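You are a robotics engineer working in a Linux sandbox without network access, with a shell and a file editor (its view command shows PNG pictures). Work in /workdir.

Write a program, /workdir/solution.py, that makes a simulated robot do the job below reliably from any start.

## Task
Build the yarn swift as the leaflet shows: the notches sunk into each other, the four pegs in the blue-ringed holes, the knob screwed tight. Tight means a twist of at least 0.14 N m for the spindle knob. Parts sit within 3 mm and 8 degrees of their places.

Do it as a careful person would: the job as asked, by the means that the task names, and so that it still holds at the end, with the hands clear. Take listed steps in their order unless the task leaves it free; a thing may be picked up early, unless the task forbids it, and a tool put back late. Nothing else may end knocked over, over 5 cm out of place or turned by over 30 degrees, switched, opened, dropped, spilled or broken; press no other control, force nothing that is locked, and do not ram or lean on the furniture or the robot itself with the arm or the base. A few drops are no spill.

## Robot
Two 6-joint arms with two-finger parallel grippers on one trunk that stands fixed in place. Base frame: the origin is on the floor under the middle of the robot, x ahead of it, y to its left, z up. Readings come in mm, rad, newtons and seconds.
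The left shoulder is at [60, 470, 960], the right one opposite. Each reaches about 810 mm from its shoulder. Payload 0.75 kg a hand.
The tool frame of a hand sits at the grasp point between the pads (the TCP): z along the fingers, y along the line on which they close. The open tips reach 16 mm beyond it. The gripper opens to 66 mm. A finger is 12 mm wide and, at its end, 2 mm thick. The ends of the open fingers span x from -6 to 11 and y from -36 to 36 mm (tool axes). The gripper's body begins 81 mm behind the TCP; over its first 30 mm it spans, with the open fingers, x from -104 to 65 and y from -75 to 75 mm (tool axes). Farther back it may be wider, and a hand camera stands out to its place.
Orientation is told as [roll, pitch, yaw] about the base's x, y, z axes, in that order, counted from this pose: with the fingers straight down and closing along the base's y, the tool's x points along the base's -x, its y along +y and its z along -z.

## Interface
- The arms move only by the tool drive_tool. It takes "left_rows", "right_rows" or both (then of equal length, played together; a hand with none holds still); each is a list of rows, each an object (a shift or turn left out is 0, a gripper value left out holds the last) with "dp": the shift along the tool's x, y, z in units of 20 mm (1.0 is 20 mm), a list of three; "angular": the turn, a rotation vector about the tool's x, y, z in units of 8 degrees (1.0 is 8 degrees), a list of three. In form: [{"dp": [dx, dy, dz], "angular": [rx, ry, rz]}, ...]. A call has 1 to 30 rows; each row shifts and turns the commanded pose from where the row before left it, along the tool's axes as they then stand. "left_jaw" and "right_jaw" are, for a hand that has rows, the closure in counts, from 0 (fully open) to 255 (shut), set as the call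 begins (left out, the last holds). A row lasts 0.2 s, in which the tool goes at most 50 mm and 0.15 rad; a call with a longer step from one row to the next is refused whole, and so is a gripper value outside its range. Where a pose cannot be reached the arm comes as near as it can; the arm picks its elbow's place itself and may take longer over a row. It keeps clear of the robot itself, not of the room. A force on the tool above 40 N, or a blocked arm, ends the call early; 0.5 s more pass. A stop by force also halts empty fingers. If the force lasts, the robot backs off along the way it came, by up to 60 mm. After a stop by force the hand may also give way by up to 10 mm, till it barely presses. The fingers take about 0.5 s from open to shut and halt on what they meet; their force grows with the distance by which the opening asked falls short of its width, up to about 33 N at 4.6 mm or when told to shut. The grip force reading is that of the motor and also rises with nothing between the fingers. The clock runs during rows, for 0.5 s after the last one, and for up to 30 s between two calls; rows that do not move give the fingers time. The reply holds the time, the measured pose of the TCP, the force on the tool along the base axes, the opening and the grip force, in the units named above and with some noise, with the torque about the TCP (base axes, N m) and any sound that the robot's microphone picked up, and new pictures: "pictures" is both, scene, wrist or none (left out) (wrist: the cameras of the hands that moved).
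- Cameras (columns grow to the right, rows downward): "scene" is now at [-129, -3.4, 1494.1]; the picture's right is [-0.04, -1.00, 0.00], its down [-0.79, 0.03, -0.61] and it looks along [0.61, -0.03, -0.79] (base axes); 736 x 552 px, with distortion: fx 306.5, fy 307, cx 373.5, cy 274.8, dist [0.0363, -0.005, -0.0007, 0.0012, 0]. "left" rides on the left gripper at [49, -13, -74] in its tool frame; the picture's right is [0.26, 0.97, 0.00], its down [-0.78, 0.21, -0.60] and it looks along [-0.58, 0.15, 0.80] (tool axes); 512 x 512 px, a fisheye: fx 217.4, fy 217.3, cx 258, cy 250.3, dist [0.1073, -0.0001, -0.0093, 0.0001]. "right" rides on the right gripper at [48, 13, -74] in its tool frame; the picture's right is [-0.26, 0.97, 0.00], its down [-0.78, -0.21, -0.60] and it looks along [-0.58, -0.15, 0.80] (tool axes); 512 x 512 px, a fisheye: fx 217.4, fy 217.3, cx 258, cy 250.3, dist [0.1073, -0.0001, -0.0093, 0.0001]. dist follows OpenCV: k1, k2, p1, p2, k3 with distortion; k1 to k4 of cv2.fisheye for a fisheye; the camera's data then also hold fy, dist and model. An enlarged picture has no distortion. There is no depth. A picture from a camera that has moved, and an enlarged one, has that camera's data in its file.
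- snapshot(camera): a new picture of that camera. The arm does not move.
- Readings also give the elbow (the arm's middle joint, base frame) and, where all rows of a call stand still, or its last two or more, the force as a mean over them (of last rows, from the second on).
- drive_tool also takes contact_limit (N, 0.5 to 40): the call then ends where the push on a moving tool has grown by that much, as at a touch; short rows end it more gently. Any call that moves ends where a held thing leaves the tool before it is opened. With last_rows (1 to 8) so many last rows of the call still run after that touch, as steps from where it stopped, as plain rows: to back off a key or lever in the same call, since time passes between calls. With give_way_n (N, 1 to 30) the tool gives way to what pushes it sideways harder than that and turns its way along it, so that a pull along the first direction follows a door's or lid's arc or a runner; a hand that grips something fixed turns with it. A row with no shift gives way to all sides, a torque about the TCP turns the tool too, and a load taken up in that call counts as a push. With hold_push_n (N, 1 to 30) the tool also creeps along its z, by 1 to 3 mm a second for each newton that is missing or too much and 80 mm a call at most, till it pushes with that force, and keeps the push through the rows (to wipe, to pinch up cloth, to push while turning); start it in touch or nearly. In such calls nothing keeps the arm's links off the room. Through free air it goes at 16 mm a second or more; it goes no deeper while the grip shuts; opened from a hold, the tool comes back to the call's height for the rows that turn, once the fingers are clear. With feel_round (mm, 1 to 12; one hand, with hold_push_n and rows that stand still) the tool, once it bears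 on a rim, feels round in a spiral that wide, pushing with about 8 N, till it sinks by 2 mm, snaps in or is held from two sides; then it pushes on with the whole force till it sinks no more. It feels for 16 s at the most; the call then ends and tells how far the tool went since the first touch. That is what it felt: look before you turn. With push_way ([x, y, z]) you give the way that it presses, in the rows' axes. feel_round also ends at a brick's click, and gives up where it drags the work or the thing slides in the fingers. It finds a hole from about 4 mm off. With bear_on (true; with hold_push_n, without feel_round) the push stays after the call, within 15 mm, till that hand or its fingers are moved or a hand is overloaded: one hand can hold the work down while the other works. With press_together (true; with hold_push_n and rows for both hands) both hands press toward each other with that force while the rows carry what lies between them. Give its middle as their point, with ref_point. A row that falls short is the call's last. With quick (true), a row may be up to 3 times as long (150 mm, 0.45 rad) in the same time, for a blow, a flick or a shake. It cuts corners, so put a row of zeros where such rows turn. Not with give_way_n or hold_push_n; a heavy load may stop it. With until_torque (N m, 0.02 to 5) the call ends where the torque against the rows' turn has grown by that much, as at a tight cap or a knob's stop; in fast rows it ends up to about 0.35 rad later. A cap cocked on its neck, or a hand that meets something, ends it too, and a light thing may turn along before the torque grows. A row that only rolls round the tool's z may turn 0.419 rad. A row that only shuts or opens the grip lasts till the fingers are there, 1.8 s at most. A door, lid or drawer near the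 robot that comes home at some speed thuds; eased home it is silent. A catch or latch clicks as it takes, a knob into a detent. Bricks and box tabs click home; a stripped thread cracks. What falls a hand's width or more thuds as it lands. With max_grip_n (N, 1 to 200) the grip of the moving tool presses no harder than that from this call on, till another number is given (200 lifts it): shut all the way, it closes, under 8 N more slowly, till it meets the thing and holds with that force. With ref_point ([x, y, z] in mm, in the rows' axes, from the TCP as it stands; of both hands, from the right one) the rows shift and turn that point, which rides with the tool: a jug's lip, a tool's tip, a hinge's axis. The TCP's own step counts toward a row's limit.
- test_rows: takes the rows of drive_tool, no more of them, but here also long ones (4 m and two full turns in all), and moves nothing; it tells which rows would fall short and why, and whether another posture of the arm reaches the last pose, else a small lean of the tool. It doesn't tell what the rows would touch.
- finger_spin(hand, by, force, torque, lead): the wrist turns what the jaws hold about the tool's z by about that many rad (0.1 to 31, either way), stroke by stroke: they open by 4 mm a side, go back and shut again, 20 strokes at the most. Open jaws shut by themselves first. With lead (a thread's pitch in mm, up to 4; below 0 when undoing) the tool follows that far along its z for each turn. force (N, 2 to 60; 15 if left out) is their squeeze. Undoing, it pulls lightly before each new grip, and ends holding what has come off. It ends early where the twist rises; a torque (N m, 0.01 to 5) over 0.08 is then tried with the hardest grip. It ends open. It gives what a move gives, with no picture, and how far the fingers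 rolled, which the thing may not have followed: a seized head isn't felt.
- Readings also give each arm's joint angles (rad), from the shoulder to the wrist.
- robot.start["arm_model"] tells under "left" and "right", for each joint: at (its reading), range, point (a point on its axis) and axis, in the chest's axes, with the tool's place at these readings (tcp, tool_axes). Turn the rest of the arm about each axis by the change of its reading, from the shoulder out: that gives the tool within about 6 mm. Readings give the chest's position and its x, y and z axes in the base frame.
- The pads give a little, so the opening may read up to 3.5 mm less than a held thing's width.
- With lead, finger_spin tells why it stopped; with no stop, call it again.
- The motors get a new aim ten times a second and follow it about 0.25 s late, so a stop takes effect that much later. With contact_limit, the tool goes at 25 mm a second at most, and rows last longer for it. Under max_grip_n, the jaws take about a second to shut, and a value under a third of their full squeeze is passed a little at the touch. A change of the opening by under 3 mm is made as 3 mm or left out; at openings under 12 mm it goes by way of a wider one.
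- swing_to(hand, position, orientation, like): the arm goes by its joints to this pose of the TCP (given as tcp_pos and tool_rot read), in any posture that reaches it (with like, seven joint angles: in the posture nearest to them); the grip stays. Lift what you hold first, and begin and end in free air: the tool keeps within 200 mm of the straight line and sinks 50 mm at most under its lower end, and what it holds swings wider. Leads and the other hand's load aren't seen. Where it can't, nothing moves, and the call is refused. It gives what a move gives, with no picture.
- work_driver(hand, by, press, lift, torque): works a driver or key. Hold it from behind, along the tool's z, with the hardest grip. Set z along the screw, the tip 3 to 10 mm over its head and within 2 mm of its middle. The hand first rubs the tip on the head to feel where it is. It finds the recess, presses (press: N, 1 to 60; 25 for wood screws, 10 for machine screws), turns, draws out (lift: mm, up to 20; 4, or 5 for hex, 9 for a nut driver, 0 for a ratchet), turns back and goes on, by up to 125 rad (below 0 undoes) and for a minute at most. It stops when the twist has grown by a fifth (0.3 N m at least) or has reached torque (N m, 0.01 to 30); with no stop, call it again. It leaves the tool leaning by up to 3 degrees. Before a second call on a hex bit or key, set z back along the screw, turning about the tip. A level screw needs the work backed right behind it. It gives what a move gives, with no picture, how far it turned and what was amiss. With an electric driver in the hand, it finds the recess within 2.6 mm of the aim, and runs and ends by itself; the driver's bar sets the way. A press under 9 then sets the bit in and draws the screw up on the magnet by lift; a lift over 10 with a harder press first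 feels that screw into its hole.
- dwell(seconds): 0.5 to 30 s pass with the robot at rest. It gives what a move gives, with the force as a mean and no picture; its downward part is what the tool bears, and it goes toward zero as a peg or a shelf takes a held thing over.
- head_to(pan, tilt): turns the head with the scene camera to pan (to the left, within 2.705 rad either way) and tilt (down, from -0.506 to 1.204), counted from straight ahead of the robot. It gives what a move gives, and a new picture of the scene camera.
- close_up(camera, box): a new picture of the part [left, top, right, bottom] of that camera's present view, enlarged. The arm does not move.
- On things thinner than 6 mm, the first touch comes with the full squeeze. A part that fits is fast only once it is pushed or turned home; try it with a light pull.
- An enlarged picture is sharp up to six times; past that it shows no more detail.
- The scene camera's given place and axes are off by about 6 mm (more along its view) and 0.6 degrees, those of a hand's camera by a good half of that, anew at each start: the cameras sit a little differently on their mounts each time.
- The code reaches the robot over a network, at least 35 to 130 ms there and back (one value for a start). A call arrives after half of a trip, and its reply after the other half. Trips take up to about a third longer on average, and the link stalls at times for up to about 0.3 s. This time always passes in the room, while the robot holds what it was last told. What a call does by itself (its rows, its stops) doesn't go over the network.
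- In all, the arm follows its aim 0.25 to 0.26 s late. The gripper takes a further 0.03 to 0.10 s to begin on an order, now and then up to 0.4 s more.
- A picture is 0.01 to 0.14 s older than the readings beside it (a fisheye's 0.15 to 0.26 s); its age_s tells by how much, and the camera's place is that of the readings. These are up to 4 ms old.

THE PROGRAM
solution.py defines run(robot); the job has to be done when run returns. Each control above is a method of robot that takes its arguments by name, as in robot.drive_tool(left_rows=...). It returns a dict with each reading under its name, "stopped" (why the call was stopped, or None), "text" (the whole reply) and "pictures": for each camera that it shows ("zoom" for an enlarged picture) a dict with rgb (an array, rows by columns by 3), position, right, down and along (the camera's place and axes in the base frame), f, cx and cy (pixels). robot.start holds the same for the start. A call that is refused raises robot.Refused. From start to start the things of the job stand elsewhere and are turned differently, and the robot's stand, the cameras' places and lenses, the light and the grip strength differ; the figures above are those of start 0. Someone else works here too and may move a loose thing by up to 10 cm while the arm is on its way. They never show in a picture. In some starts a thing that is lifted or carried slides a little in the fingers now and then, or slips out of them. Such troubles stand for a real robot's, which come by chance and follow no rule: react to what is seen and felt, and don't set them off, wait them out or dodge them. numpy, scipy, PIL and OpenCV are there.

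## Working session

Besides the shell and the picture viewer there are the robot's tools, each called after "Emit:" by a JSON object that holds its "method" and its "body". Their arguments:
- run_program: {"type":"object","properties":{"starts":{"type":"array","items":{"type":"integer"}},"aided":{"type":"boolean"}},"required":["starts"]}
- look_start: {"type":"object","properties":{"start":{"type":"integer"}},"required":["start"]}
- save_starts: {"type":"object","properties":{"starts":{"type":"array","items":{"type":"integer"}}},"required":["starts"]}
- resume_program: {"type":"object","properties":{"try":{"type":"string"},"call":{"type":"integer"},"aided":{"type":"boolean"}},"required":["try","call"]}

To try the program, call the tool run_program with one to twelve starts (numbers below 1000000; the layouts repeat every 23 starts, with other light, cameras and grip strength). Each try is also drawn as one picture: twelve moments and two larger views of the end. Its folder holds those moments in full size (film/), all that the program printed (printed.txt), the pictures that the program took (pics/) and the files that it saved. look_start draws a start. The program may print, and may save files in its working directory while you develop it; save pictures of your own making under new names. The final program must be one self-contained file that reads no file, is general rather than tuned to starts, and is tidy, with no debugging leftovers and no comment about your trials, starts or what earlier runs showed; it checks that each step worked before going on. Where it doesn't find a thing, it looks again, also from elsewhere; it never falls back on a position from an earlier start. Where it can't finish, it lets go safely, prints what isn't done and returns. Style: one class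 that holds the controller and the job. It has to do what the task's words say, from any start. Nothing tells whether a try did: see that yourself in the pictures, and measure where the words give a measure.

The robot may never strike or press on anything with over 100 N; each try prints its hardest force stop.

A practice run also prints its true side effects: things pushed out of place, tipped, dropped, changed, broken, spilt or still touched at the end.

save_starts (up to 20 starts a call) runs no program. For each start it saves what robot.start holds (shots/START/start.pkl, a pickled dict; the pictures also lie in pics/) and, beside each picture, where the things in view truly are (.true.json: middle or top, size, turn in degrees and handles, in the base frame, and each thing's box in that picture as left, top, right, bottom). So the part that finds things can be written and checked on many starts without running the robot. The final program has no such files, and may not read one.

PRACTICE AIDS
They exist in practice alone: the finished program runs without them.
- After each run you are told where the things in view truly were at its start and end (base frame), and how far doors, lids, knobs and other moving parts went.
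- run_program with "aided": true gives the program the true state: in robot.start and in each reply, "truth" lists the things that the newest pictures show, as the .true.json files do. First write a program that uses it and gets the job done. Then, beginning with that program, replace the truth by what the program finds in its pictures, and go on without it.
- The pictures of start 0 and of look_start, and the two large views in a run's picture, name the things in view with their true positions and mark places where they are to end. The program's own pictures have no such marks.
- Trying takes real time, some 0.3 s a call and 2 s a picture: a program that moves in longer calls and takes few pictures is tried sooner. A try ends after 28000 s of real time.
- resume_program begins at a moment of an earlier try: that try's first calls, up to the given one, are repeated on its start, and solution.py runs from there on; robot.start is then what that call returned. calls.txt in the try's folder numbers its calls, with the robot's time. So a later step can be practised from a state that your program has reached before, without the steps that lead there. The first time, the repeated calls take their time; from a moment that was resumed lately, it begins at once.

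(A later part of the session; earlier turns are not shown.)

```bash
cd /workdir && wc -l src/* && cat src/a_head.py src/b_arm.py
```

```text
  477 src/a_head.py
  141 src/b_arm.py
   89 src/c_find.py
  214 src/d_plan.py
  436 src/e_job.py
  562 src/f_job.py
 1919 total
"""Builds the yarn swift of the leaflet with two soft arms and three cameras.

Lengths are in mm, angles in rad, poses are 4 x 4 matrices.
"""
import itertools
from types import SimpleNamespace

import cv2
import numpy as np
from scipy.linalg import block_diag
from scipy.spatial.transform import Rotation

DEG = np.pi / 180
UP = np.array([0.0, 0.0, 1.0])
TOOL_DOWN = np.diag([-1.0, 1.0, -1.0])
JOINTS = [0, 1, 3, 4, 5, 6]
SIDES = {'left': 1, 'right': -1}
TABLE = 740.0

# Look of each material against the table: log red/green, log blue/green, log green.
LOOKS = {
    'table': (0.0, 0.0, 0.0), 'walnut': (0.54, -0.07, -0.35), 'beech': (0.35, -0.12, 0.48),
    'cherry': (0.77, -0.24, -0.05), 'blue': (0.1, 0.55, -0.1), 'nylon': (0.24, 0.16, 0.65),
    'black': (0.24, 0.12, -0.88), 'red': (1.52, -0.03, -1.03), 'peg': (0.42, -0.25, 0.13),
    'block': (0.59, -0.31, -0.14), 'hole': (0.55, -0.2, -1.25), 'head': (0.0, 0.0, 0.0),
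    'finger': (0.26, 0.16, -1.1), 'unknown': (0.0, 0.0, 0.0),
}
MATERIAL = {name: number for number, name in enumerate(LOOKS)}
LOOK = np.array(list(LOOKS.values()))


# ---------------------------------------------------------------- rigid motions

def rigid(shift=(0, 0, 0), turn=(0, 0, 0)):
    pose = np.eye(4)
    pose[:3, :3] = cv2.Rodrigues(np.array(turn, float))[0]
    pose[:3, 3] = shift
    return pose


def flat(x, y, z, yaw=0.0):
    return rigid((x, y, z), (0, 0, yaw))


def inverse(pose):
    result = np.eye(4)
    result[:3, :3] = pose[:3, :3].T
    result[:3, 3] = -pose[:3, :3].T @ pose[:3, 3]
    return result


def carry(pose, points):
    return np.asarray(points, float) @ pose[:3, :3].T + pose[:3, 3]


def turn_of(matrix):
    return Rotation.from_matrix(matrix[:3, :3]).as_rotvec()


def twist_of(pose):
    return np.r_[pose[:3, 3], turn_of(pose)]


def yaw_of(pose):
    return np.arctan2(pose[1, 0], pose[0, 0])


def tilt_of(pose):
    return np.arccos(np.clip(pose[2, 2], -1, 1))


def wrap(angle, period=2 * np.pi):
    return (angle + period / 2) % period - period / 2


def unit(vectors):
    return vectors / (np.linalg.norm(vectors, axis=-1, keepdims=True) + 1e-12)


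def moved(pose, shift):
    return rigid(shift) @ pose


def tool_pose(position, heading, lean=0.0):
    """A tool whose camera is on the side opposite to heading; its fingers lean toward heading."""
    pose = flat(*position, heading) @ rigid(turn=(0, -lean, 0))
    pose[:3, :3] = pose[:3, :3] @ TOOL_DOWN
    return pose


# ---------------------------------------------------------------- shapes

def line_samples(start, end, spacing=1.0):
    count = max(1, int(np.linalg.norm(end - start) / spacing))
    points = start + np.outer((np.arange(count) + 0.5) / count, end - start)
    return np.hstack([points, np.tile((end - start) / count, (count, 1))])


def circle_samples(centre, radius, first=(1, 0, 0), second=(0, 1, 0)):
    count = max(24, int(8 * radius))
    angles = np.arange(count)[:, None] * 2 * np.pi / count
    out = np.cos(angles) * first + np.sin(angles) * second
    along = np.cos(angles) * second - np.sin(angles) * first
    return np.hstack([centre + radius * out, along * radius * 2 * np.pi / count])


def wedge(material, low, high):
    """A convex solid between two level rectangles, each (x0, x1, y0, y1, z)."""
    rings = [np.array([[x0, y0, z], [x1, y0, z], [x1, y1, z], [x0, y1, z]], float)
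             for x0, x1, y0, y1, z in (low, high)]
    planes = [[0, 0, -1, -low[4]], [0, 0, 1, high[4]]]
    edges = []
    for k in range(4):
        a, b, c, d = rings[0][k], rings[0][(k + 1) % 4], rings[1][k], rings[1][(k + 1) % 4]
        normal = unit(np.cross(b - a, c - a))
        planes.append([*normal, normal @ a])
        edges += [line_samples(a, b), line_samples(c, d), line_samples(a, c)]
    return SimpleNamespace(kind='wedge', material=MATERIAL[material], planes=np.array(planes, float),
                           edges=np.vstack(edges), corners=np.vstack(rings))


def box(material, x0, x1, y0, y1, z0, z1):
    return wedge(material, (x0, x1, y0, y1, z0), (x0, x1, y0, y1, z1))


def rod(material, radius, z0, z1, top_radius=None):
    """An upright cylinder, or a cone if its top has another radius."""
    radii = (radius, top_radius or radius)
    slope, widest = (radii[1] - radius) / (z1 - z0), max(radii)
    return SimpleNamespace(kind='rod', material=MATERIAL[material], slope=slope, radius=radius - slope * z0,
                           planes=np.array([[0, 0, -1, -z0], [0, 0, 1, z1]], float),
                           edges=np.vstack([circle_samples((0, 0, z), r) for z, r in zip((z0, z1), radii)]),
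                           corners=np.array([[-widest, -widest, z0], [widest, widest, z1]]))


def notched_bar(material, x0, x1, width, height, notch_up):
    half, gap = width / 2, width / 2 + 0.5
    whole, cut = ((0, height / 2), (height / 2, height))[::1 if notch_up else -1]
    return [box(material, x0, x1, -half, half, *whole), box(material, x0, -gap, -half, half, *cut),
            box(material, gap, x1, -half, half, *cut)]


def frame(name, solids=(), discs=(), top=-np.inf, parent=None):
    """A node of the world model. A disc is (material, x, z, radius), painted on a top face."""
    edges = [solid.edges for solid in solids] + [circle_samples((x, 0, z), r) for _, x, z, r in discs]
    corners = np.vstack([solid.corners for solid in solids] or [np.zeros((1, 3))])
    return SimpleNamespace(name=name, solids=solids, discs=discs, top=top, parent=parent, pose=np.eye(4),
                           edges=np.vstack(edges or [np.zeros((0, 6))]),
                           low=corners.min(0), high=corners.max(0))


def lineage(node):
    return [] if node is None else [node] + lineage(node.parent)


def carries(node, other):
    """Whether the other node is this one or moves with it."""
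    return any(node is above for above in lineage(other))


def world(node):
    return np.eye(4) if node is None else world(node.parent) @ node.pose


def attach(node, parent):
    node.pose, node.parent = inverse(world(parent)) @ world(node), parent


RING_RADIUS = 110.0
POST_RADIUS = 182.0
SPINDLE_TOP = 90.0
BLOCK_PITCH = 43.0


def kit():
    """The parts, each with its origin in the middle of its underside, on its own axis."""
    def arm_discs(material, middle):
        discs = [('hole', 0, middle, 4.4)]
        for side in (1, -1):
            discs += [('blue', side * RING_RADIUS, 18, 10.4), (material, side * RING_RADIUS, 18, 5.6)]
            discs += [('hole', side * x, 18, 4.9) for x in (75, RING_RADIUS, 145)]
        return discs

    def stick(material, length):
        return [rod(material, 2.9, 0, 2.5, 4.6), rod(material, 4.6, 2.5, 16), rod(material, 7, 16, length)]

    spindle = [rod('unknown', 4, 10, 78), rod('unknown', 3.2, 78, SPINDLE_TOP)]
    parts = [
        frame('long foot', notched_bar('walnut', -120, 200, 36, 20, True) + spindle,
              [('hole', POST_RADIUS, 20, 4.9)], 20),
        frame('short foot', notched_bar('walnut', -120, 120, 36, 20, False), [('hole', 0, 20, 4.4)], 20),
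        frame('spacer', [rod('walnut', 17, 1, 29), rod('walnut', 16, 0, 30)], [('hole', 0, 30, 5.3)], 29),
        frame('lower arm', notched_bar('beech', -160, 160, 30, 18, True), arm_discs('beech', 9), 18),
        frame('upper arm', notched_bar('cherry', -160, 160, 30, 18, False), arm_discs('cherry', 18), 18),
        frame('washer', [rod('nylon', 16, 0, 10)], [('hole', 0, 10, 4.4)]),
        frame('knob', [rod('black', 15, 0, 14), rod('black', 14.3, 14, 19.5)]),
        frame('block', [box('block', -105, 105, -30, 30, 0, 24)], top=24),
        frame('post', stick('red', 101) + [rod('head', 7, 101, 106, 5), box('unknown', -9.5, 9.5, -1.5, 1.5, 106, 125)]),
    ]
    head = [rod('head', 6.3, 94, 98.8, 8.5), rod('head', 8.5, 98.8, 104), rod('head', 8.5, 104, 109, 5)]
    parts += [frame(f'peg {k}', stick('peg', 94) + head) for k in range(1, 5)]
    return {part.name: part for part in parts}


def finger(side, hand):
    """One finger in tool axes, with its inner face at y = 0."""
    def level(x0, x1, inner, outer, z):
        return (x0, x1, *sorted((side * inner, side * outer)), z)

    middle = level(-12.7, 13.6, 2.9, 15.3, -14)
    return frame('finger', [wedge('finger', middle, level(-2.3, 8.1, 0.1, 0.4, 16.2)),
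                            wedge('unknown', level(-36, 26, 6, 42, -81), middle),
                            wedge('unknown', level(5, 24, 10, 36, -81), level(5, 23, 10, 35, -38))], parent=hand)


# ---------------------------------------------------------------- rays and pictures

def enter_solid(solid, origin, rays):
    """How far along each ray the solid begins (inf on a miss)."""
    slope = rays @ solid.planes[:, :3].T
    slope[np.abs(slope) < 1e-9] = 1e-9
    cut = (solid.planes[:, 3] - solid.planes[:, :3] @ origin) / slope
    near, far = np.where(slope < 0, cut, 0).max(1), np.where(slope > 0, cut, np.inf).min(1)
    if solid.kind == 'rod':
        radius, widening = solid.radius + solid.slope * origin[2], solid.slope * rays[:, 2]
        a, b = (rays[:, :2] ** 2).sum(1) - widening ** 2 + 1e-12, rays[:, :2] @ origin[:2] - radius * widening
        square = b * b - a * (origin[:2] @ origin[:2] - radius ** 2)
        first, last = ((sign * np.sqrt(np.maximum(square, 0)) - b) / a for sign in (-1, 1))
        near = np.where(square > 0, np.where((a > 0) | (widening > 0), np.maximum(near, first), near), np.inf)
        far = np.where((a > 0) | (widening < 0), np.minimum(far, last), far)
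    return np.where((near < far) & (near > 0), near, np.inf)


def trace(bodies, origin, rays):
    """Distance, material and body number of the first thing on each ray; -1 is the table."""
    depth = np.where(rays[:, 2] < -0.05, (TABLE - 0.5 - origin[2]) / np.minimum(rays[:, 2], -0.05), 1e5)
    material = np.where(depth < 1e5, MATERIAL['table'], MATERIAL['unknown'])
    owner = np.full(len(rays), -1)
    depth = depth + 1e5
    for number, body in enumerate(bodies):
        back = inverse(world(body))
        start, ways = carry(back, origin), rays @ back[:3, :3].T + 1e-12
        a, b = (body.low - start) / ways, (body.high - start) / ways
        rows = np.flatnonzero(np.minimum(a, b).max(1) <= np.maximum(a, b).min(1))
        if not len(rows):
            continue
        for solid in body.solids:
            near = enter_solid(solid, start, ways[rows])
            first = near < depth[rows]
            depth[rows[first]], material[rows[first]], owner[rows[first]] = near[first], solid.material, number
        rows = rows[owner[rows] == number]
        hits = start + ways[rows] * depth[rows, None]
        for paint, x, z, radius in body.discs:
            inside = (np.abs(hits[:, 2] - z) < 0.01) & (np.hypot(hits[:, 0] - x, hits[:, 1]) < radius)
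            material[rows[inside]] = MATERIAL[paint]
    return depth, material, owner


def outline_samples(body, eye):
    """Points and steps along every line that can bound the body, seen from eye (body axes)."""
    samples = [body.edges]
    for solid in body.solids:
        cosine = (solid.radius + solid.slope * eye[2]) / np.hypot(*eye[:2]) if solid.kind == 'rod' else 1
        if abs(cosine) < 1:
            for angle in np.arctan2(eye[1], eye[0]) + np.arccos(cosine) * np.array([1, -1]):
                out = np.array([np.cos(angle), np.sin(angle), 0])
                samples.append(line_samples(*((solid.radius + solid.slope * z) * out + z * UP for z in solid.corners[:, 2])))
    return np.vstack(samples)


def project(picture, points):
    """Pixels of points given in the camera's axes, and whether they are in the picture."""
    x, y, z = points[..., 0], points[..., 1], points[..., 2]
    if picture.get('model') == 'fisheye':
        off = np.hypot(x, y) + 1e-9
        angle = np.arctan2(off, z)
        scale = angle * np.polyval(np.r_[picture['dist'][::-1], 1], angle ** 2) / off
        u, v, seen = x * scale, y * scale, angle < 62 * DEG
    else:
        seen = z > 1
        u, v = x / np.maximum(z, 1), y / np.maximum(z, 1)
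        if picture.get('model') == 'radial':
            k1, k2, p1, p2, k3 = picture['dist']
            square = np.minimum(u * u + v * v, 4)
            scale = 1 + square * (k1 + square * (k2 + square * k3))
            u, v = (u * scale + 2 * p1 * u * v + p2 * (square + 2 * u * u),
                    v * scale + p1 * (square + 2 * v * v) + 2 * p2 * u * v)
    u, v = picture['f'] * u + picture['cx'], picture.get('fy', picture['f']) * v + picture['cy']
    height, width = picture['rgb'].shape[:2]
    return np.stack([u, v], -1), seen & (u > 3) & (u < width - 4) & (v > 3) & (v < height - 4)


def given_pose(picture):
    pose = np.eye(4)
    axes = np.array([picture['right'], picture['down'], picture['along']], float).T
    pose[:3, :3], pose[:3, 3] = Rotation.from_matrix(axes).as_matrix(), picture['position']
    return pose


def sample(image, pixels):
    grid = np.asarray(pixels, np.float32).reshape(-1, 2)
    padded = np.resize(grid, ((len(grid) // 1024 + 1) * 1024, 2)).reshape(-1, 1024, 2)
    values = cv2.remap(image, padded, None, cv2.INTER_LINEAR, borderMode=cv2.BORDER_REPLICATE)
    return values.reshape(padded.size // 2, -1)[:len(grid)].reshape(*np.shape(pixels)[:-1], *image.shape[2:])


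def table_colour(rgb):
    pixels = rgb[::3, ::3].reshape(-1, 3).astype(float)
    green = (pixels[:, 1] > 1.1 * pixels[:, 0] + 4) & (pixels[:, 1] > 1.02 * pixels[:, 2])
    return np.median(pixels[green], 0) if green.mean() > 0.02 else np.array([85.0, 120.0, 100.0])


def looks_of(balanced):
    logs = np.log(balanced + 0.08) - np.log(1.08)
    return np.stack([logs[..., 0] - logs[..., 1], logs[..., 2] - logs[..., 1], logs[..., 1]], -1)


def develop(picture, camera):
    """Ties a picture to its camera's node and balances its colours on the table."""
    balanced = (picture['rgb'] / table_colour(picture['rgb'])).astype(np.float32)
    return dict(picture, camera=camera, balanced=balanced)


def expected_edges(picture, bodies, spacing=4.0, narrow=0.0):
    """The borders between materials that the model expects in a picture.

    A border's probe picks out its change of look; a head's border has none, as any change will do.
    Left out are the lower borders of side faces under narrow pixels wide: their upper borders outshine them."""
    eye_pose = world(picture['camera'])
    eye, back = eye_pose[:3, 3], inverse(eye_pose)
    found = []
    for number, body in enumerate(bodies):
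        pose = world(body)
        local = outline_samples(body, carry(inverse(pose), eye))
        points, steps = carry(pose, local[:, :3]), local[:, 3:] @ pose[:3, :3].T
        pixels, seen = project(picture, carry(back, points))
        length = np.linalg.norm(project(picture, carry(back, points + steps))[0] - pixels, axis=1)
        keep = seen & (np.diff(np.cumsum(length * seen) // spacing, prepend=0) > 0)
< truncated lines 347-351 >
...) * 0.05
    rays = unit(np.vstack([points - across, points + across]) - eye)
    depth, material, hit = (v.reshape(2, -1) for v in trace(bodies, eye, rays))
    blind = (material == MATERIAL['head']).any(0)
    keep = (material[0] != material[1]) & np.where(blind, hit[0] != hit[1], (material != MATERIAL['unknown']).all(0))
    keep &= ((hit == owner) & (np.abs(depth - distance) < 1.5)).any(0) & (depth > distance - 1.5).all(0)
    pixels = project(picture, carry(back, points[keep]))[0]
    along = unit(project(picture, carry(back, (points + 0.1 * found[:, 6:9])[keep]))[0] - pixels)
    normal = along[:, ::-1] * (1, -1)
    beside = project(picture, carry(back, (points + across)[keep]))[0] - pixels
    normal *= np.sign((normal * beside).sum(1))[:, None]
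    before, after = material[:, keep]
    contrast = LOOK[after] - LOOK[before]
    weighted = contrast * (1, 0.7, 0.2)
    size = (weighted * contrast).sum(1)
    probe = weighted / np.maximum(size, 1e-6)[:, None]
    for shaded, lit, sign in ((after, before, -1), (before, after, 1)):
        probe[(shaded == MATERIAL['hole']) & (lit != MATERIAL['red'])] = (0, 0, sign)
    probe[blind[keep]] = 0
    above = found[keep, :3]
    above[:, 2] = np.maximum(above[:, 2], np.array([body.top for body in bodies])[owner[keep]])
    above = placed(SimpleNamespace(local=above, owner=owner[keep]), bodies)
    side = np.abs(((project(picture, carry(back, above))[0] - pixels) * normal).sum(1))
    useful = ((size > 0.03) | blind[keep]) & ((side < 0.7) | (side > narrow))
    return SimpleNamespace(local=found[keep, :3][useful], owner=owner[keep][useful], pixels=pixels[useful],
                           normal=normal[useful], probe=probe[useful])


def measure_edges(picture, edges, reach):
    """For each expected border: how far along its normal it lies in the picture, and how clear it is."""
    steps = np.arange(-reach - 3, reach + 3.1, 0.5)
    along = edges.normal[:, None, ::-1] * (1, -1)
    line = edges.pixels[:, None] + steps[:, None] * edges.normal[:, None]
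    colour = sum(sample(picture['balanced'], line + k * along) for k in (-1, 0, 1)) / 3
    look = looks_of(colour)
    change = look[:, 9:-3] - look[:, 3:-9]
    rise = np.where(edges.probe.any(1)[:, None], (change * edges.probe[:, None]).sum(2),
                    np.linalg.norm(change * (2, 2, 1), axis=2))
    best = (rise * np.exp(-0.5 * (steps[6:-6] / (1.2 * reach)) ** 2)).argmax(1)
    rows = np.arange(len(best))[:, None]
    window = colour[rows, best[:, None] + np.arange(13)]
    change = window[:, 10] - window[:, 2]
    share = (window * change[:, None]).sum(2)
    slope = np.maximum(np.diff(share, axis=1)[:, 2:10], 0) ** 2 + 1e-12
    fine = (slope * np.arange(-1.75, 1.8, 0.5)).sum(1) / slope.sum(1)
    return steps[6 + best] + fine, rise[rows[:, 0], best]


def placed(edges, bodies):
    poses = np.array([world(body) for body in bodies])[edges.owner]
    return np.einsum('nij,nj->ni', poses[:, :3, :3], edges.local) + poses[:, :3, 3]


def fit(pictures, bodies, free, reaches=(8, 4, 2), priors=None):
    """Moves the nodes in free, [(node, covariance in its own axes)], till the model matches the pictures.

    Returns per body how many borders were expected and how many were found where they belong,
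    and the covariance of the nodes' poses."""
    root = block_diag(*(np.linalg.cholesky(doubt + 1e-14 * np.eye(6)) for _, doubt in free))
    priors = priors or [node.pose.copy() for node, _ in free]
    for reach in reaches:
        views = []
        for picture in pictures:
            edges = expected_edges(picture, bodies, narrow=reach + 6)
            offset, clarity = measure_edges(picture, edges, reach)
            views.append((picture, edges, offset, clarity > 0.2))
        for scale in (reach, reach / 2, max(reach / 4, 0.6), max(reach / 4, 0.6)):
            matrix = np.eye(len(root))
            vector = -np.linalg.solve(root, np.concatenate([twist_of(inverse(prior) @ node.pose)
                                                            for prior, (node, _) in zip(priors, free)]))
            counts = np.zeros((len(bodies), 2))
            for picture, edges, offset, clear in views:
                points, back = placed(edges, bodies), inverse(world(picture['camera']))
                shifted = points + np.vstack([np.zeros(3), 0.01 * np.eye(3)])[:, None]
                across = ((project(picture, carry(back, shifted))[0] - edges.pixels) * edges.normal).sum(2)
                miss, gradient = offset - across[0], (across[1:] - across[0]).T / 0.01
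                columns = []
                for node, _ in free:
                    follows = np.array([carries(node, body) for body in bodies], float) - carries(node, picture['camera'])
                    pose = world(node)
                    turned = gradient @ pose[:3, :3] * follows[edges.owner, None]
                    columns += [turned, np.cross(carry(inverse(pose), points), turned)]
                jacobian = np.hstack(columns) @ root
                weight = clear / (1 + (miss / scale) ** 2) ** 2 / scale ** 2 * 0.36
                matrix += jacobian.T @ (jacobian * weight[:, None])
                vector += jacobian.T @ (weight * miss)
                np.add.at(counts, edges.owner, np.column_stack([np.ones(len(miss)), clear & (np.abs(miss) < 1.3)]))
            step = root @ np.linalg.solve(matrix, vector)
            for (node, _), change in zip(free, step.reshape(-1, 6)):
                node.pose = node.pose @ rigid(change[:3], change[3:])
    tally = {body.name: count for body, count in zip(bodies, counts)}
    return tally, root @ np.linalg.solve(matrix, root.T)


def search(picture, bodies, node, poses, width=3.0):
    """Gives the node that pose, of those offered, under which the picture's borders match best."""
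    edges = expected_edges(picture, bodies, 7.0)
    points, start = placed(edges, bodies), world(node)
    is_camera = carries(node, picture['camera'])
    follows = np.array([carries(node, body) != is_camera for body in bodies])[edges.owner]
    if not follows.any():
        return
    points, normal, probe = points[follows], edges.normal[follows] * width, edges.probe[follows]
    changes = world(node.parent) @ np.array(poses) @ inverse(start)
    changes = inverse(world(picture['camera'])) @ (np.linalg.inv(changes) if is_camera else changes)
    look = cv2.GaussianBlur(looks_of(picture['balanced']).astype(np.float32), (0, 0), width / 2)
    scores = []
    for batch in np.array_split(changes, len(changes) * len(points) // 200000 + 1):
        pixels, seen = project(picture, np.einsum('kij,nj->kni', batch[:, :3, :3], points) + batch[:, None, :3, 3])
        rise = ((sample(look, pixels + normal) - sample(look, pixels - normal)) * probe).sum(2)
        scores.append((np.clip(rise, -0.6, 0.6) * seen).mean(1))
    node.pose = np.array(poses[np.concatenate(scores).argmax()])


def doubt_of(across, height, tilt, yaw):
    return np.diag(np.array([across, across, height, tilt, tilt, yaw], float) ** 2)


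def is_perched(part):
    """Whether a loose part rests on something other than the table alone."""
    half = (part.high - part.low)[np.abs(part.pose[2, :3]).argmax()] / 2
    return carry(part.pose, (part.low + part.high) / 2)[2] - half > TABLE + 2.5


def sliding(part, across):
    """The covariance, in its own axes, of a loose part that may have slid this far."""
    back = np.kron(np.eye(2), part.pose[:3, :3].T)
    height, tilt = (3, 0.03) if is_perched(part) else (0.05, 0.001)
    return back @ doubt_of(across, height, tilt, across / 130) @ back.T


def spread(pose, *ranges):
    """Poses around this one, on a grid of (reach, step) for each of its own six coordinates."""
    axes = [np.arange(-round(r[0] / r[1]), round(r[0] / r[1]) + 1) * r[1] if r else [0] for r in ranges]
    return [pose @ rigid(change[:3], change[3:]) for change in itertools.product(*axes)]


# ---------------------------------------------------------------- arms

JOINT_AXES = np.eye(3)[[2, 1, 1, 0, 1, 0]]
JOINT_PACE = np.array([0.05, 0.06, 0.09, 0.1, 0.1, 0.1])
FLANGE = rigid(turn=(0, np.pi / 2, 0))

# How far each joint trails its command: its droop and its friction, and how both grow with its load.
LAGS = np.array([[0, 0, 2, 0], [-10, -43, 13, 13], [-9, 0, 7, 0], [0, 0, 2.5, 0], [0, 0, 2.5, 0], [0, 0, 2, 0]]) / 1000
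LAG_SIGMAS = np.array([[4, 0, 1, 0], [8, 15, 4, 4], [8, 0, 3, 0], [4, 5, 2, 0], [4, 5, 1.5, 0], [4, 0, 1.5, 0]]) / 1000

# How far the arm may differ from its readings: joint zeros, joint sag, base, tool, and a local rest.
ERROR_SIGMAS = np.array([[0.025, 0.025, 0.025, 0.035, 0.035, 0.08], [0.02] * 6, [12, 12, 3, 0.005, 0.005, 0.005],
                         [1, 1, 1, 0.006, 0.006, 0.006], [0.8, 0.8, 0.8, 0.003, 0.003, 0.003]])


def read_pose(reply, side):
    pose = rigid(reply[side + '_tcp_pos'])
    pose[:3, :3] = Rotation.from_euler('xyz', reply[side + '_tool_rot']).as_matrix() @ TOOL_DOWN
    return pose


def chain(arm, joints):
    """The tool's pose, the joints' axes and the joints' places at these angles."""
    pose, axes, points = rigid(arm.shoulder), [], []
    for axis, angle, length in zip(JOINT_AXES, joints, arm.lengths):
        axes.append(pose[:3, :3] @ axis)
        points.append(pose[:3, 3].copy())
        pose = pose @ rigid(turn=axis * angle)
        pose[:3, 3] += length * pose[:3, 0]
    return pose @ FLANGE, np.array(axes), np.array(points)


def solve(arm, poses):
    """The joint angles, elbow up, for one tool pose or many."""
    _, upper, fore, _, _, hand = arm.lengths
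    x, y, z = np.moveaxis(poses[..., :3, 3] - hand * poses[..., :3, 2] - arm.shoulder, -1, 0)
    swing = np.arctan2(y, x)
    bend = np.arccos(np.clip((x * x + y * y + z * z - upper ** 2 - fore ** 2) / (2 * upper * fore), -1, 1))
    lift = -np.arctan2(z, np.hypot(x, y)) - np.arctan2(fore * np.sin(bend), upper + fore * np.cos(bend))
    forearm = Rotation.from_euler('ZY', np.stack([swing, lift + bend], -1)).as_matrix()
    rest = np.swapaxes(forearm, -1, -2) @ poses[..., :3, :3] @ FLANGE[:3, :3].T
    return np.stack([swing, lift, bend, np.arctan2(rest[..., 1, 0], -rest[..., 2, 0]),
                     np.arccos(np.clip(rest[..., 0, 0], -1, 1)), np.arctan2(rest[..., 0, 1], rest[..., 0, 2])], -1)


def make_arm(start, side):
    model, chest = start['arm_model'][side], np.array(start['chest position'])
    points, tcp = np.array(model['point'])[JOINTS] + chest, np.array(model['tcp']) + chest
    upper, fore, hand = np.linalg.norm(np.diff([points[1], points[2], points[4], tcp], axis=0), axis=1)
    arm = SimpleNamespace(side=side, shoulder=points[1], lengths=(0, upper, fore, 0, 0, hand))
    arm.joints = solve(arm, read_pose(start, side))
    sense = np.sign((chain(arm, arm.joints)[1] * np.array(model['axis'])[JOINTS]).sum(1))
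    travel = (np.array(model['range'])[JOINTS].T - np.array(model['at'])[JOINTS]) * sense
    arm.lowest, arm.highest = np.sort(arm.joints + travel, axis=0)
    arm.lowest[[2, 4]] = 0.2
    arm.command = arm.joints
    arm.lags, arm.lag_doubt = LAGS.copy(), np.eye(4) * LAG_SIGMAS[:, None] ** 2
    arm.errors, arm.doubt, arm.seen_at = np.zeros((5, 6)), np.diag(ERROR_SIGMAS.ravel() ** 2), arm.joints
    arm.hand = frame(side, [box('unknown', -110, 24, -90, 90, -140, -78)])
    arm.hand.pose = read_pose(start, side)
    arm.camera = frame('camera', parent=arm.hand)
    arm.mount = inverse(arm.hand.pose) @ given_pose(start['pictures'][side])
    arm.camera.pose = arm.mount.copy()
    arm.fingers = [finger(sign, arm.hand) for sign in (1, -1)]
    arm.gap, arm.shut = start[side + '_finger_gap'], False
    arm.held = arm.held_gap = arm.hold = arm.source = None
    return arm


def error_terms(arm, joints):
    """At these readings: each joint's error, each joint's load, the base's error, the tool's error,
    and the share of the last picture's local rest that still holds."""
    zero, sag, base, tool, local = arm.errors
    pose, axes, points = chain(arm, joints)
    load = -np.cross(axes, carry(pose, (0, 0, -150)) - points)[:, 2] / 500
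    share = np.exp(-np.sum((joints - arm.seen_at) ** 2) / 0.5)
    tip = tool + share * local
    return (zero + sag * load, load, rigid(arm.shoulder + base[:3], base[3:]) @ rigid(-arm.shoulder),
            rigid(tip[:3], tip[3:]), share)


def true_pose(arm, joints):
    offset, _, base, tip, _ = error_terms(arm, joints)
    return base @ chain(arm, joints + offset)[0] @ tip


def readings_for(arm, goal):
    """The joint readings at which the tool truly has this pose."""
    joints = solve(arm, goal)
    for _ in range(3):
        offset, _, base, tip, _ = error_terms(arm, joints)
        joints = solve(arm, inverse(base) @ goal @ inverse(tip)) - offset
    return joints


def error_slopes(arm):
    """How the tool's pose, in its own axes, follows each of the arm's errors."""
    offset, load, *_ = error_terms(arm, arm.joints)
    pose, axes, points = chain(arm, arm.joints + offset)
    by_joint = np.vstack([np.cross(axes, pose[:3, 3] - points).T, axes.T])
    by_base = np.eye(6)
    by_base[:3, 3:] = np.cross(np.eye(3), pose[:3, 3] - arm.shoulder).T
    to_tool = np.kron(np.eye(2), pose[:3, :3].T)
    return np.hstack([to_tool @ np.hstack([by_joint, by_joint * load, by_base]), np.eye(6), np.eye(6)])


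def lag_terms(arm, joints, way):
    load = error_terms(arm, joints)[1] - (0, 0.7, 0.55, 0, 0, 0)
    return np.column_stack([np.ones(6), load, way * np.ones(6), way * load])


def command_for(arm, joints, way):
    """The command under which the joints come to rest at these readings, each moving the given way."""
    return joints + (lag_terms(arm, joints, way) * arm.lags).sum(1)


def learn_lags(arm, before, way):
    """Takes in how far the joints have stayed behind their command after a move through free air."""
    terms, travelled = lag_terms(arm, arm.joints, way), np.abs(arm.joints - before)
    missed = arm.command - arm.joints - (terms * arm.lags).sum(1)
    arm.lag_doubt[:, 0, 0] += (0.0008 + 0.003 * min(travelled.max(), 1)) ** 2
    cross = np.einsum('jab,jb->ja', arm.lag_doubt, terms)
    gain = cross / ((cross * terms).sum(1) + (0.002 + 0.003 * min(travelled.max(), 1)) ** 2)[:, None]
    gain *= ((way * missed > 0) | ((way != 0) & (travelled > 0.0015)))[:, None]
    arm.lags = arm.lags + gain * missed[:, None]
    arm.lag_doubt -= gain[:, :, None] * cross[:, None]


def rows_through(poses):
    steps = [twist_of(inverse(a) @ b) for a, b in zip(poses, poses[1:])]
    return [{'dp': (step[:3] / 20).round(6).tolist(), 'angular': (step[3:] / (8 * DEG)).round(6).tolist()}
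            for step in steps]


def between(start, end, step, turn=0.1):
    """Poses along the straight way, without its start."""
    shift, rotation = end[:3, 3] - start[:3, 3], turn_of(inverse(start) @ end)
    count = int(max(np.linalg.norm(shift) / step, np.linalg.norm(rotation) / turn)) + 1
    return [rigid(shift * k / count) @ start @ rigid(turn=rotation * k / count) for k in range(1, count + 1)]
```

```bash
cd /workdir && cat src/c_find.py
```

```text
# ---------------------------------------------------------------- finding things

CELL = 2.0
GRID = np.stack(np.meshgrid(np.arange(120, 820, CELL), np.arange(-820, 820, CELL), [0.0], indexing='ij'), -1)[:, :, 0]


def stitch(tiles, focal=1000.0):
    """One pinhole picture out of enlargements that share a camera."""
    corners = np.array([(np.array([[0, 0], tile['rgb'].shape[1::-1]]) - (tile['cx'], tile['cy'])) / tile['f']
                        for tile in tiles]) * focal
    low, high = corners[:, 0].min(0), corners[:, 1].max(0)
    size = tuple(int(v) for v in high - low)
    rgb = np.zeros((*size[::-1], 3), np.uint8)
    for tile, (corner, _) in zip(tiles, corners):
        warp = np.column_stack([np.eye(2) * focal / tile['f'], corner - low])
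        cv2.warpAffine(tile['rgb'], warp, size, rgb, cv2.INTER_CUBIC, cv2.BORDER_TRANSPARENT)
    return dict(tiles[0], rgb=rgb, f=focal, fy=focal, cx=-low[0], cy=-low[1])


def plan_view(picture, height):
    """The picture laid on a level plane: the look of each cell, and which cells show the table."""
    pixels, seen = project(picture, carry(inverse(world(picture['camera'])), GRID + height * UP))
    colour = sample(picture['balanced'], pixels)
    look = looks_of(colour)
    green = seen & (np.hypot(look[..., 0], look[..., 1]) < 0.14) & (look[..., 2] > -1.0)
    weights = cv2.resize(np.dstack([colour, seen]).astype(np.float32) * green[..., None], None, fx=0.125, fy=0.125,
                         interpolation=cv2.INTER_AREA)
    weights = cv2.resize(cv2.GaussianBlur(weights, (0, 0), 4), seen.shape[::-1]) + 1e-3
    return looks_of(colour * weights[..., 3:] / weights[..., :3]), seen, green


def perch(place, length, eye, bodies):
    """Where a thing of this length rests on the bodies, if from the eye it seems to lie at this place on the table."""
    along, raised = np.linspace(-length / 2, length / 2, 40), place
    for _ in range(2):
        above = raised[:3, 3] + 1e4 * UP
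        depth, _, owner = trace(bodies, above, unit(carry(raised, np.outer(along, (1, 0, 0))) - above))
        heights = np.where((owner < 0) | (depth < 1e4 - 75), 0, 1e4 - depth)
        slopes = (heights[20:] - heights[:20, None]) / (along[20:] - along[:20, None])
        middles = heights[20:] - slopes * along[20:]
        raised = moved(place, (eye - place[:3, 3]) * (1, 1, 0) * middles.max() / (eye[2] - TABLE))
    return raised @ rigid(middles.max() * UP, (0, -np.arctan(slopes.flat[middles.argmax()]), 0))


def eye_turn(picture, post):
    """How far the post is turned from where the model has it, by the brass of its eye."""
    poses = np.array(spread(np.eye(4), (2, 1), (2, 1), (2, 1), 0, 0, (1.56, 0.04)))
    ring = circle_samples((0, 0, 115), 8, (1, 0, 0), UP)[::2, :3]
    views = inverse(world(picture['camera'])) @ world(post) @ poses
    pixels = project(picture, np.einsum('kij,nj->kni', views[:, :3, :3], ring) + views[:, None, :3, 3])[0]
    brass = np.clip(-looks_of(sample(picture['balanced'], pixels))[..., 1] - 0.25, 0, 0.5).mean(1)
    return yaw_of(poses[brass.argmax()]) if brass.max() > 0.15 else 0.0


def likeness(look, material):
    """How far each look may be that material rather than the table, from 0 to 1."""
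    def distance(name):
        return (((look - LOOKS[name]) / (0.17, 0.15, 0.5)) ** 2).sum(-1)

    return np.exp(-distance(material) / 6) * (distance(material) < distance('table') + 1)


def largest(mask):
    count, labels, stats, _ = cv2.connectedComponentsWithStats(mask.astype(np.uint8), connectivity=4)
    return labels == 1 + stats[1:, cv2.CC_STAT_AREA].argmax() if count > 1 else mask


def patches(chance, length, width, count):
    """The places and yaws at which a rectangle best covers a patch of the map."""
    chance = cv2.resize(chance.astype(np.float32), None, fx=0.5, fy=0.5, interpolation=cv2.INTER_AREA)
    reach = int(length / 4 / CELL) + 4
    x, y = np.mgrid[-reach:reach + 1, -reach:reach + 1] * 2 * CELL
    yaws = np.linspace(0, np.pi, 1 if length < 1.3 * width else 48, endpoint=False)
    scores = []
    for yaw in yaws:
        outside = np.maximum(np.abs(x * np.cos(yaw) + y * np.sin(yaw)) - length / 2,
                             np.abs(y * np.cos(yaw) - x * np.sin(yaw)) - width / 2)
        inner, ring = outside < -2, (outside > 4) & (outside < 12)
        scores.append(cv2.filter2D(chance, -1, inner / inner.sum() - ring / ring.sum(), borderType=cv2.BORDER_CONSTANT))
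    best, yaws = np.max(scores, 0), yaws[np.argmax(scores, 0)]
    found = []
    for _ in range(count):
        row, column = np.unravel_index(best.argmax(), best.shape)
        if best[row, column] > 0.12:
            found.append((best[row, column], flat(*GRID[2 * row, 2 * column, :2] + CELL / 2, 0, yaws[row, column])))
        cv2.circle(best, (int(column), int(row)), max(reach // 2, 6), 0, -1)
    return found
```

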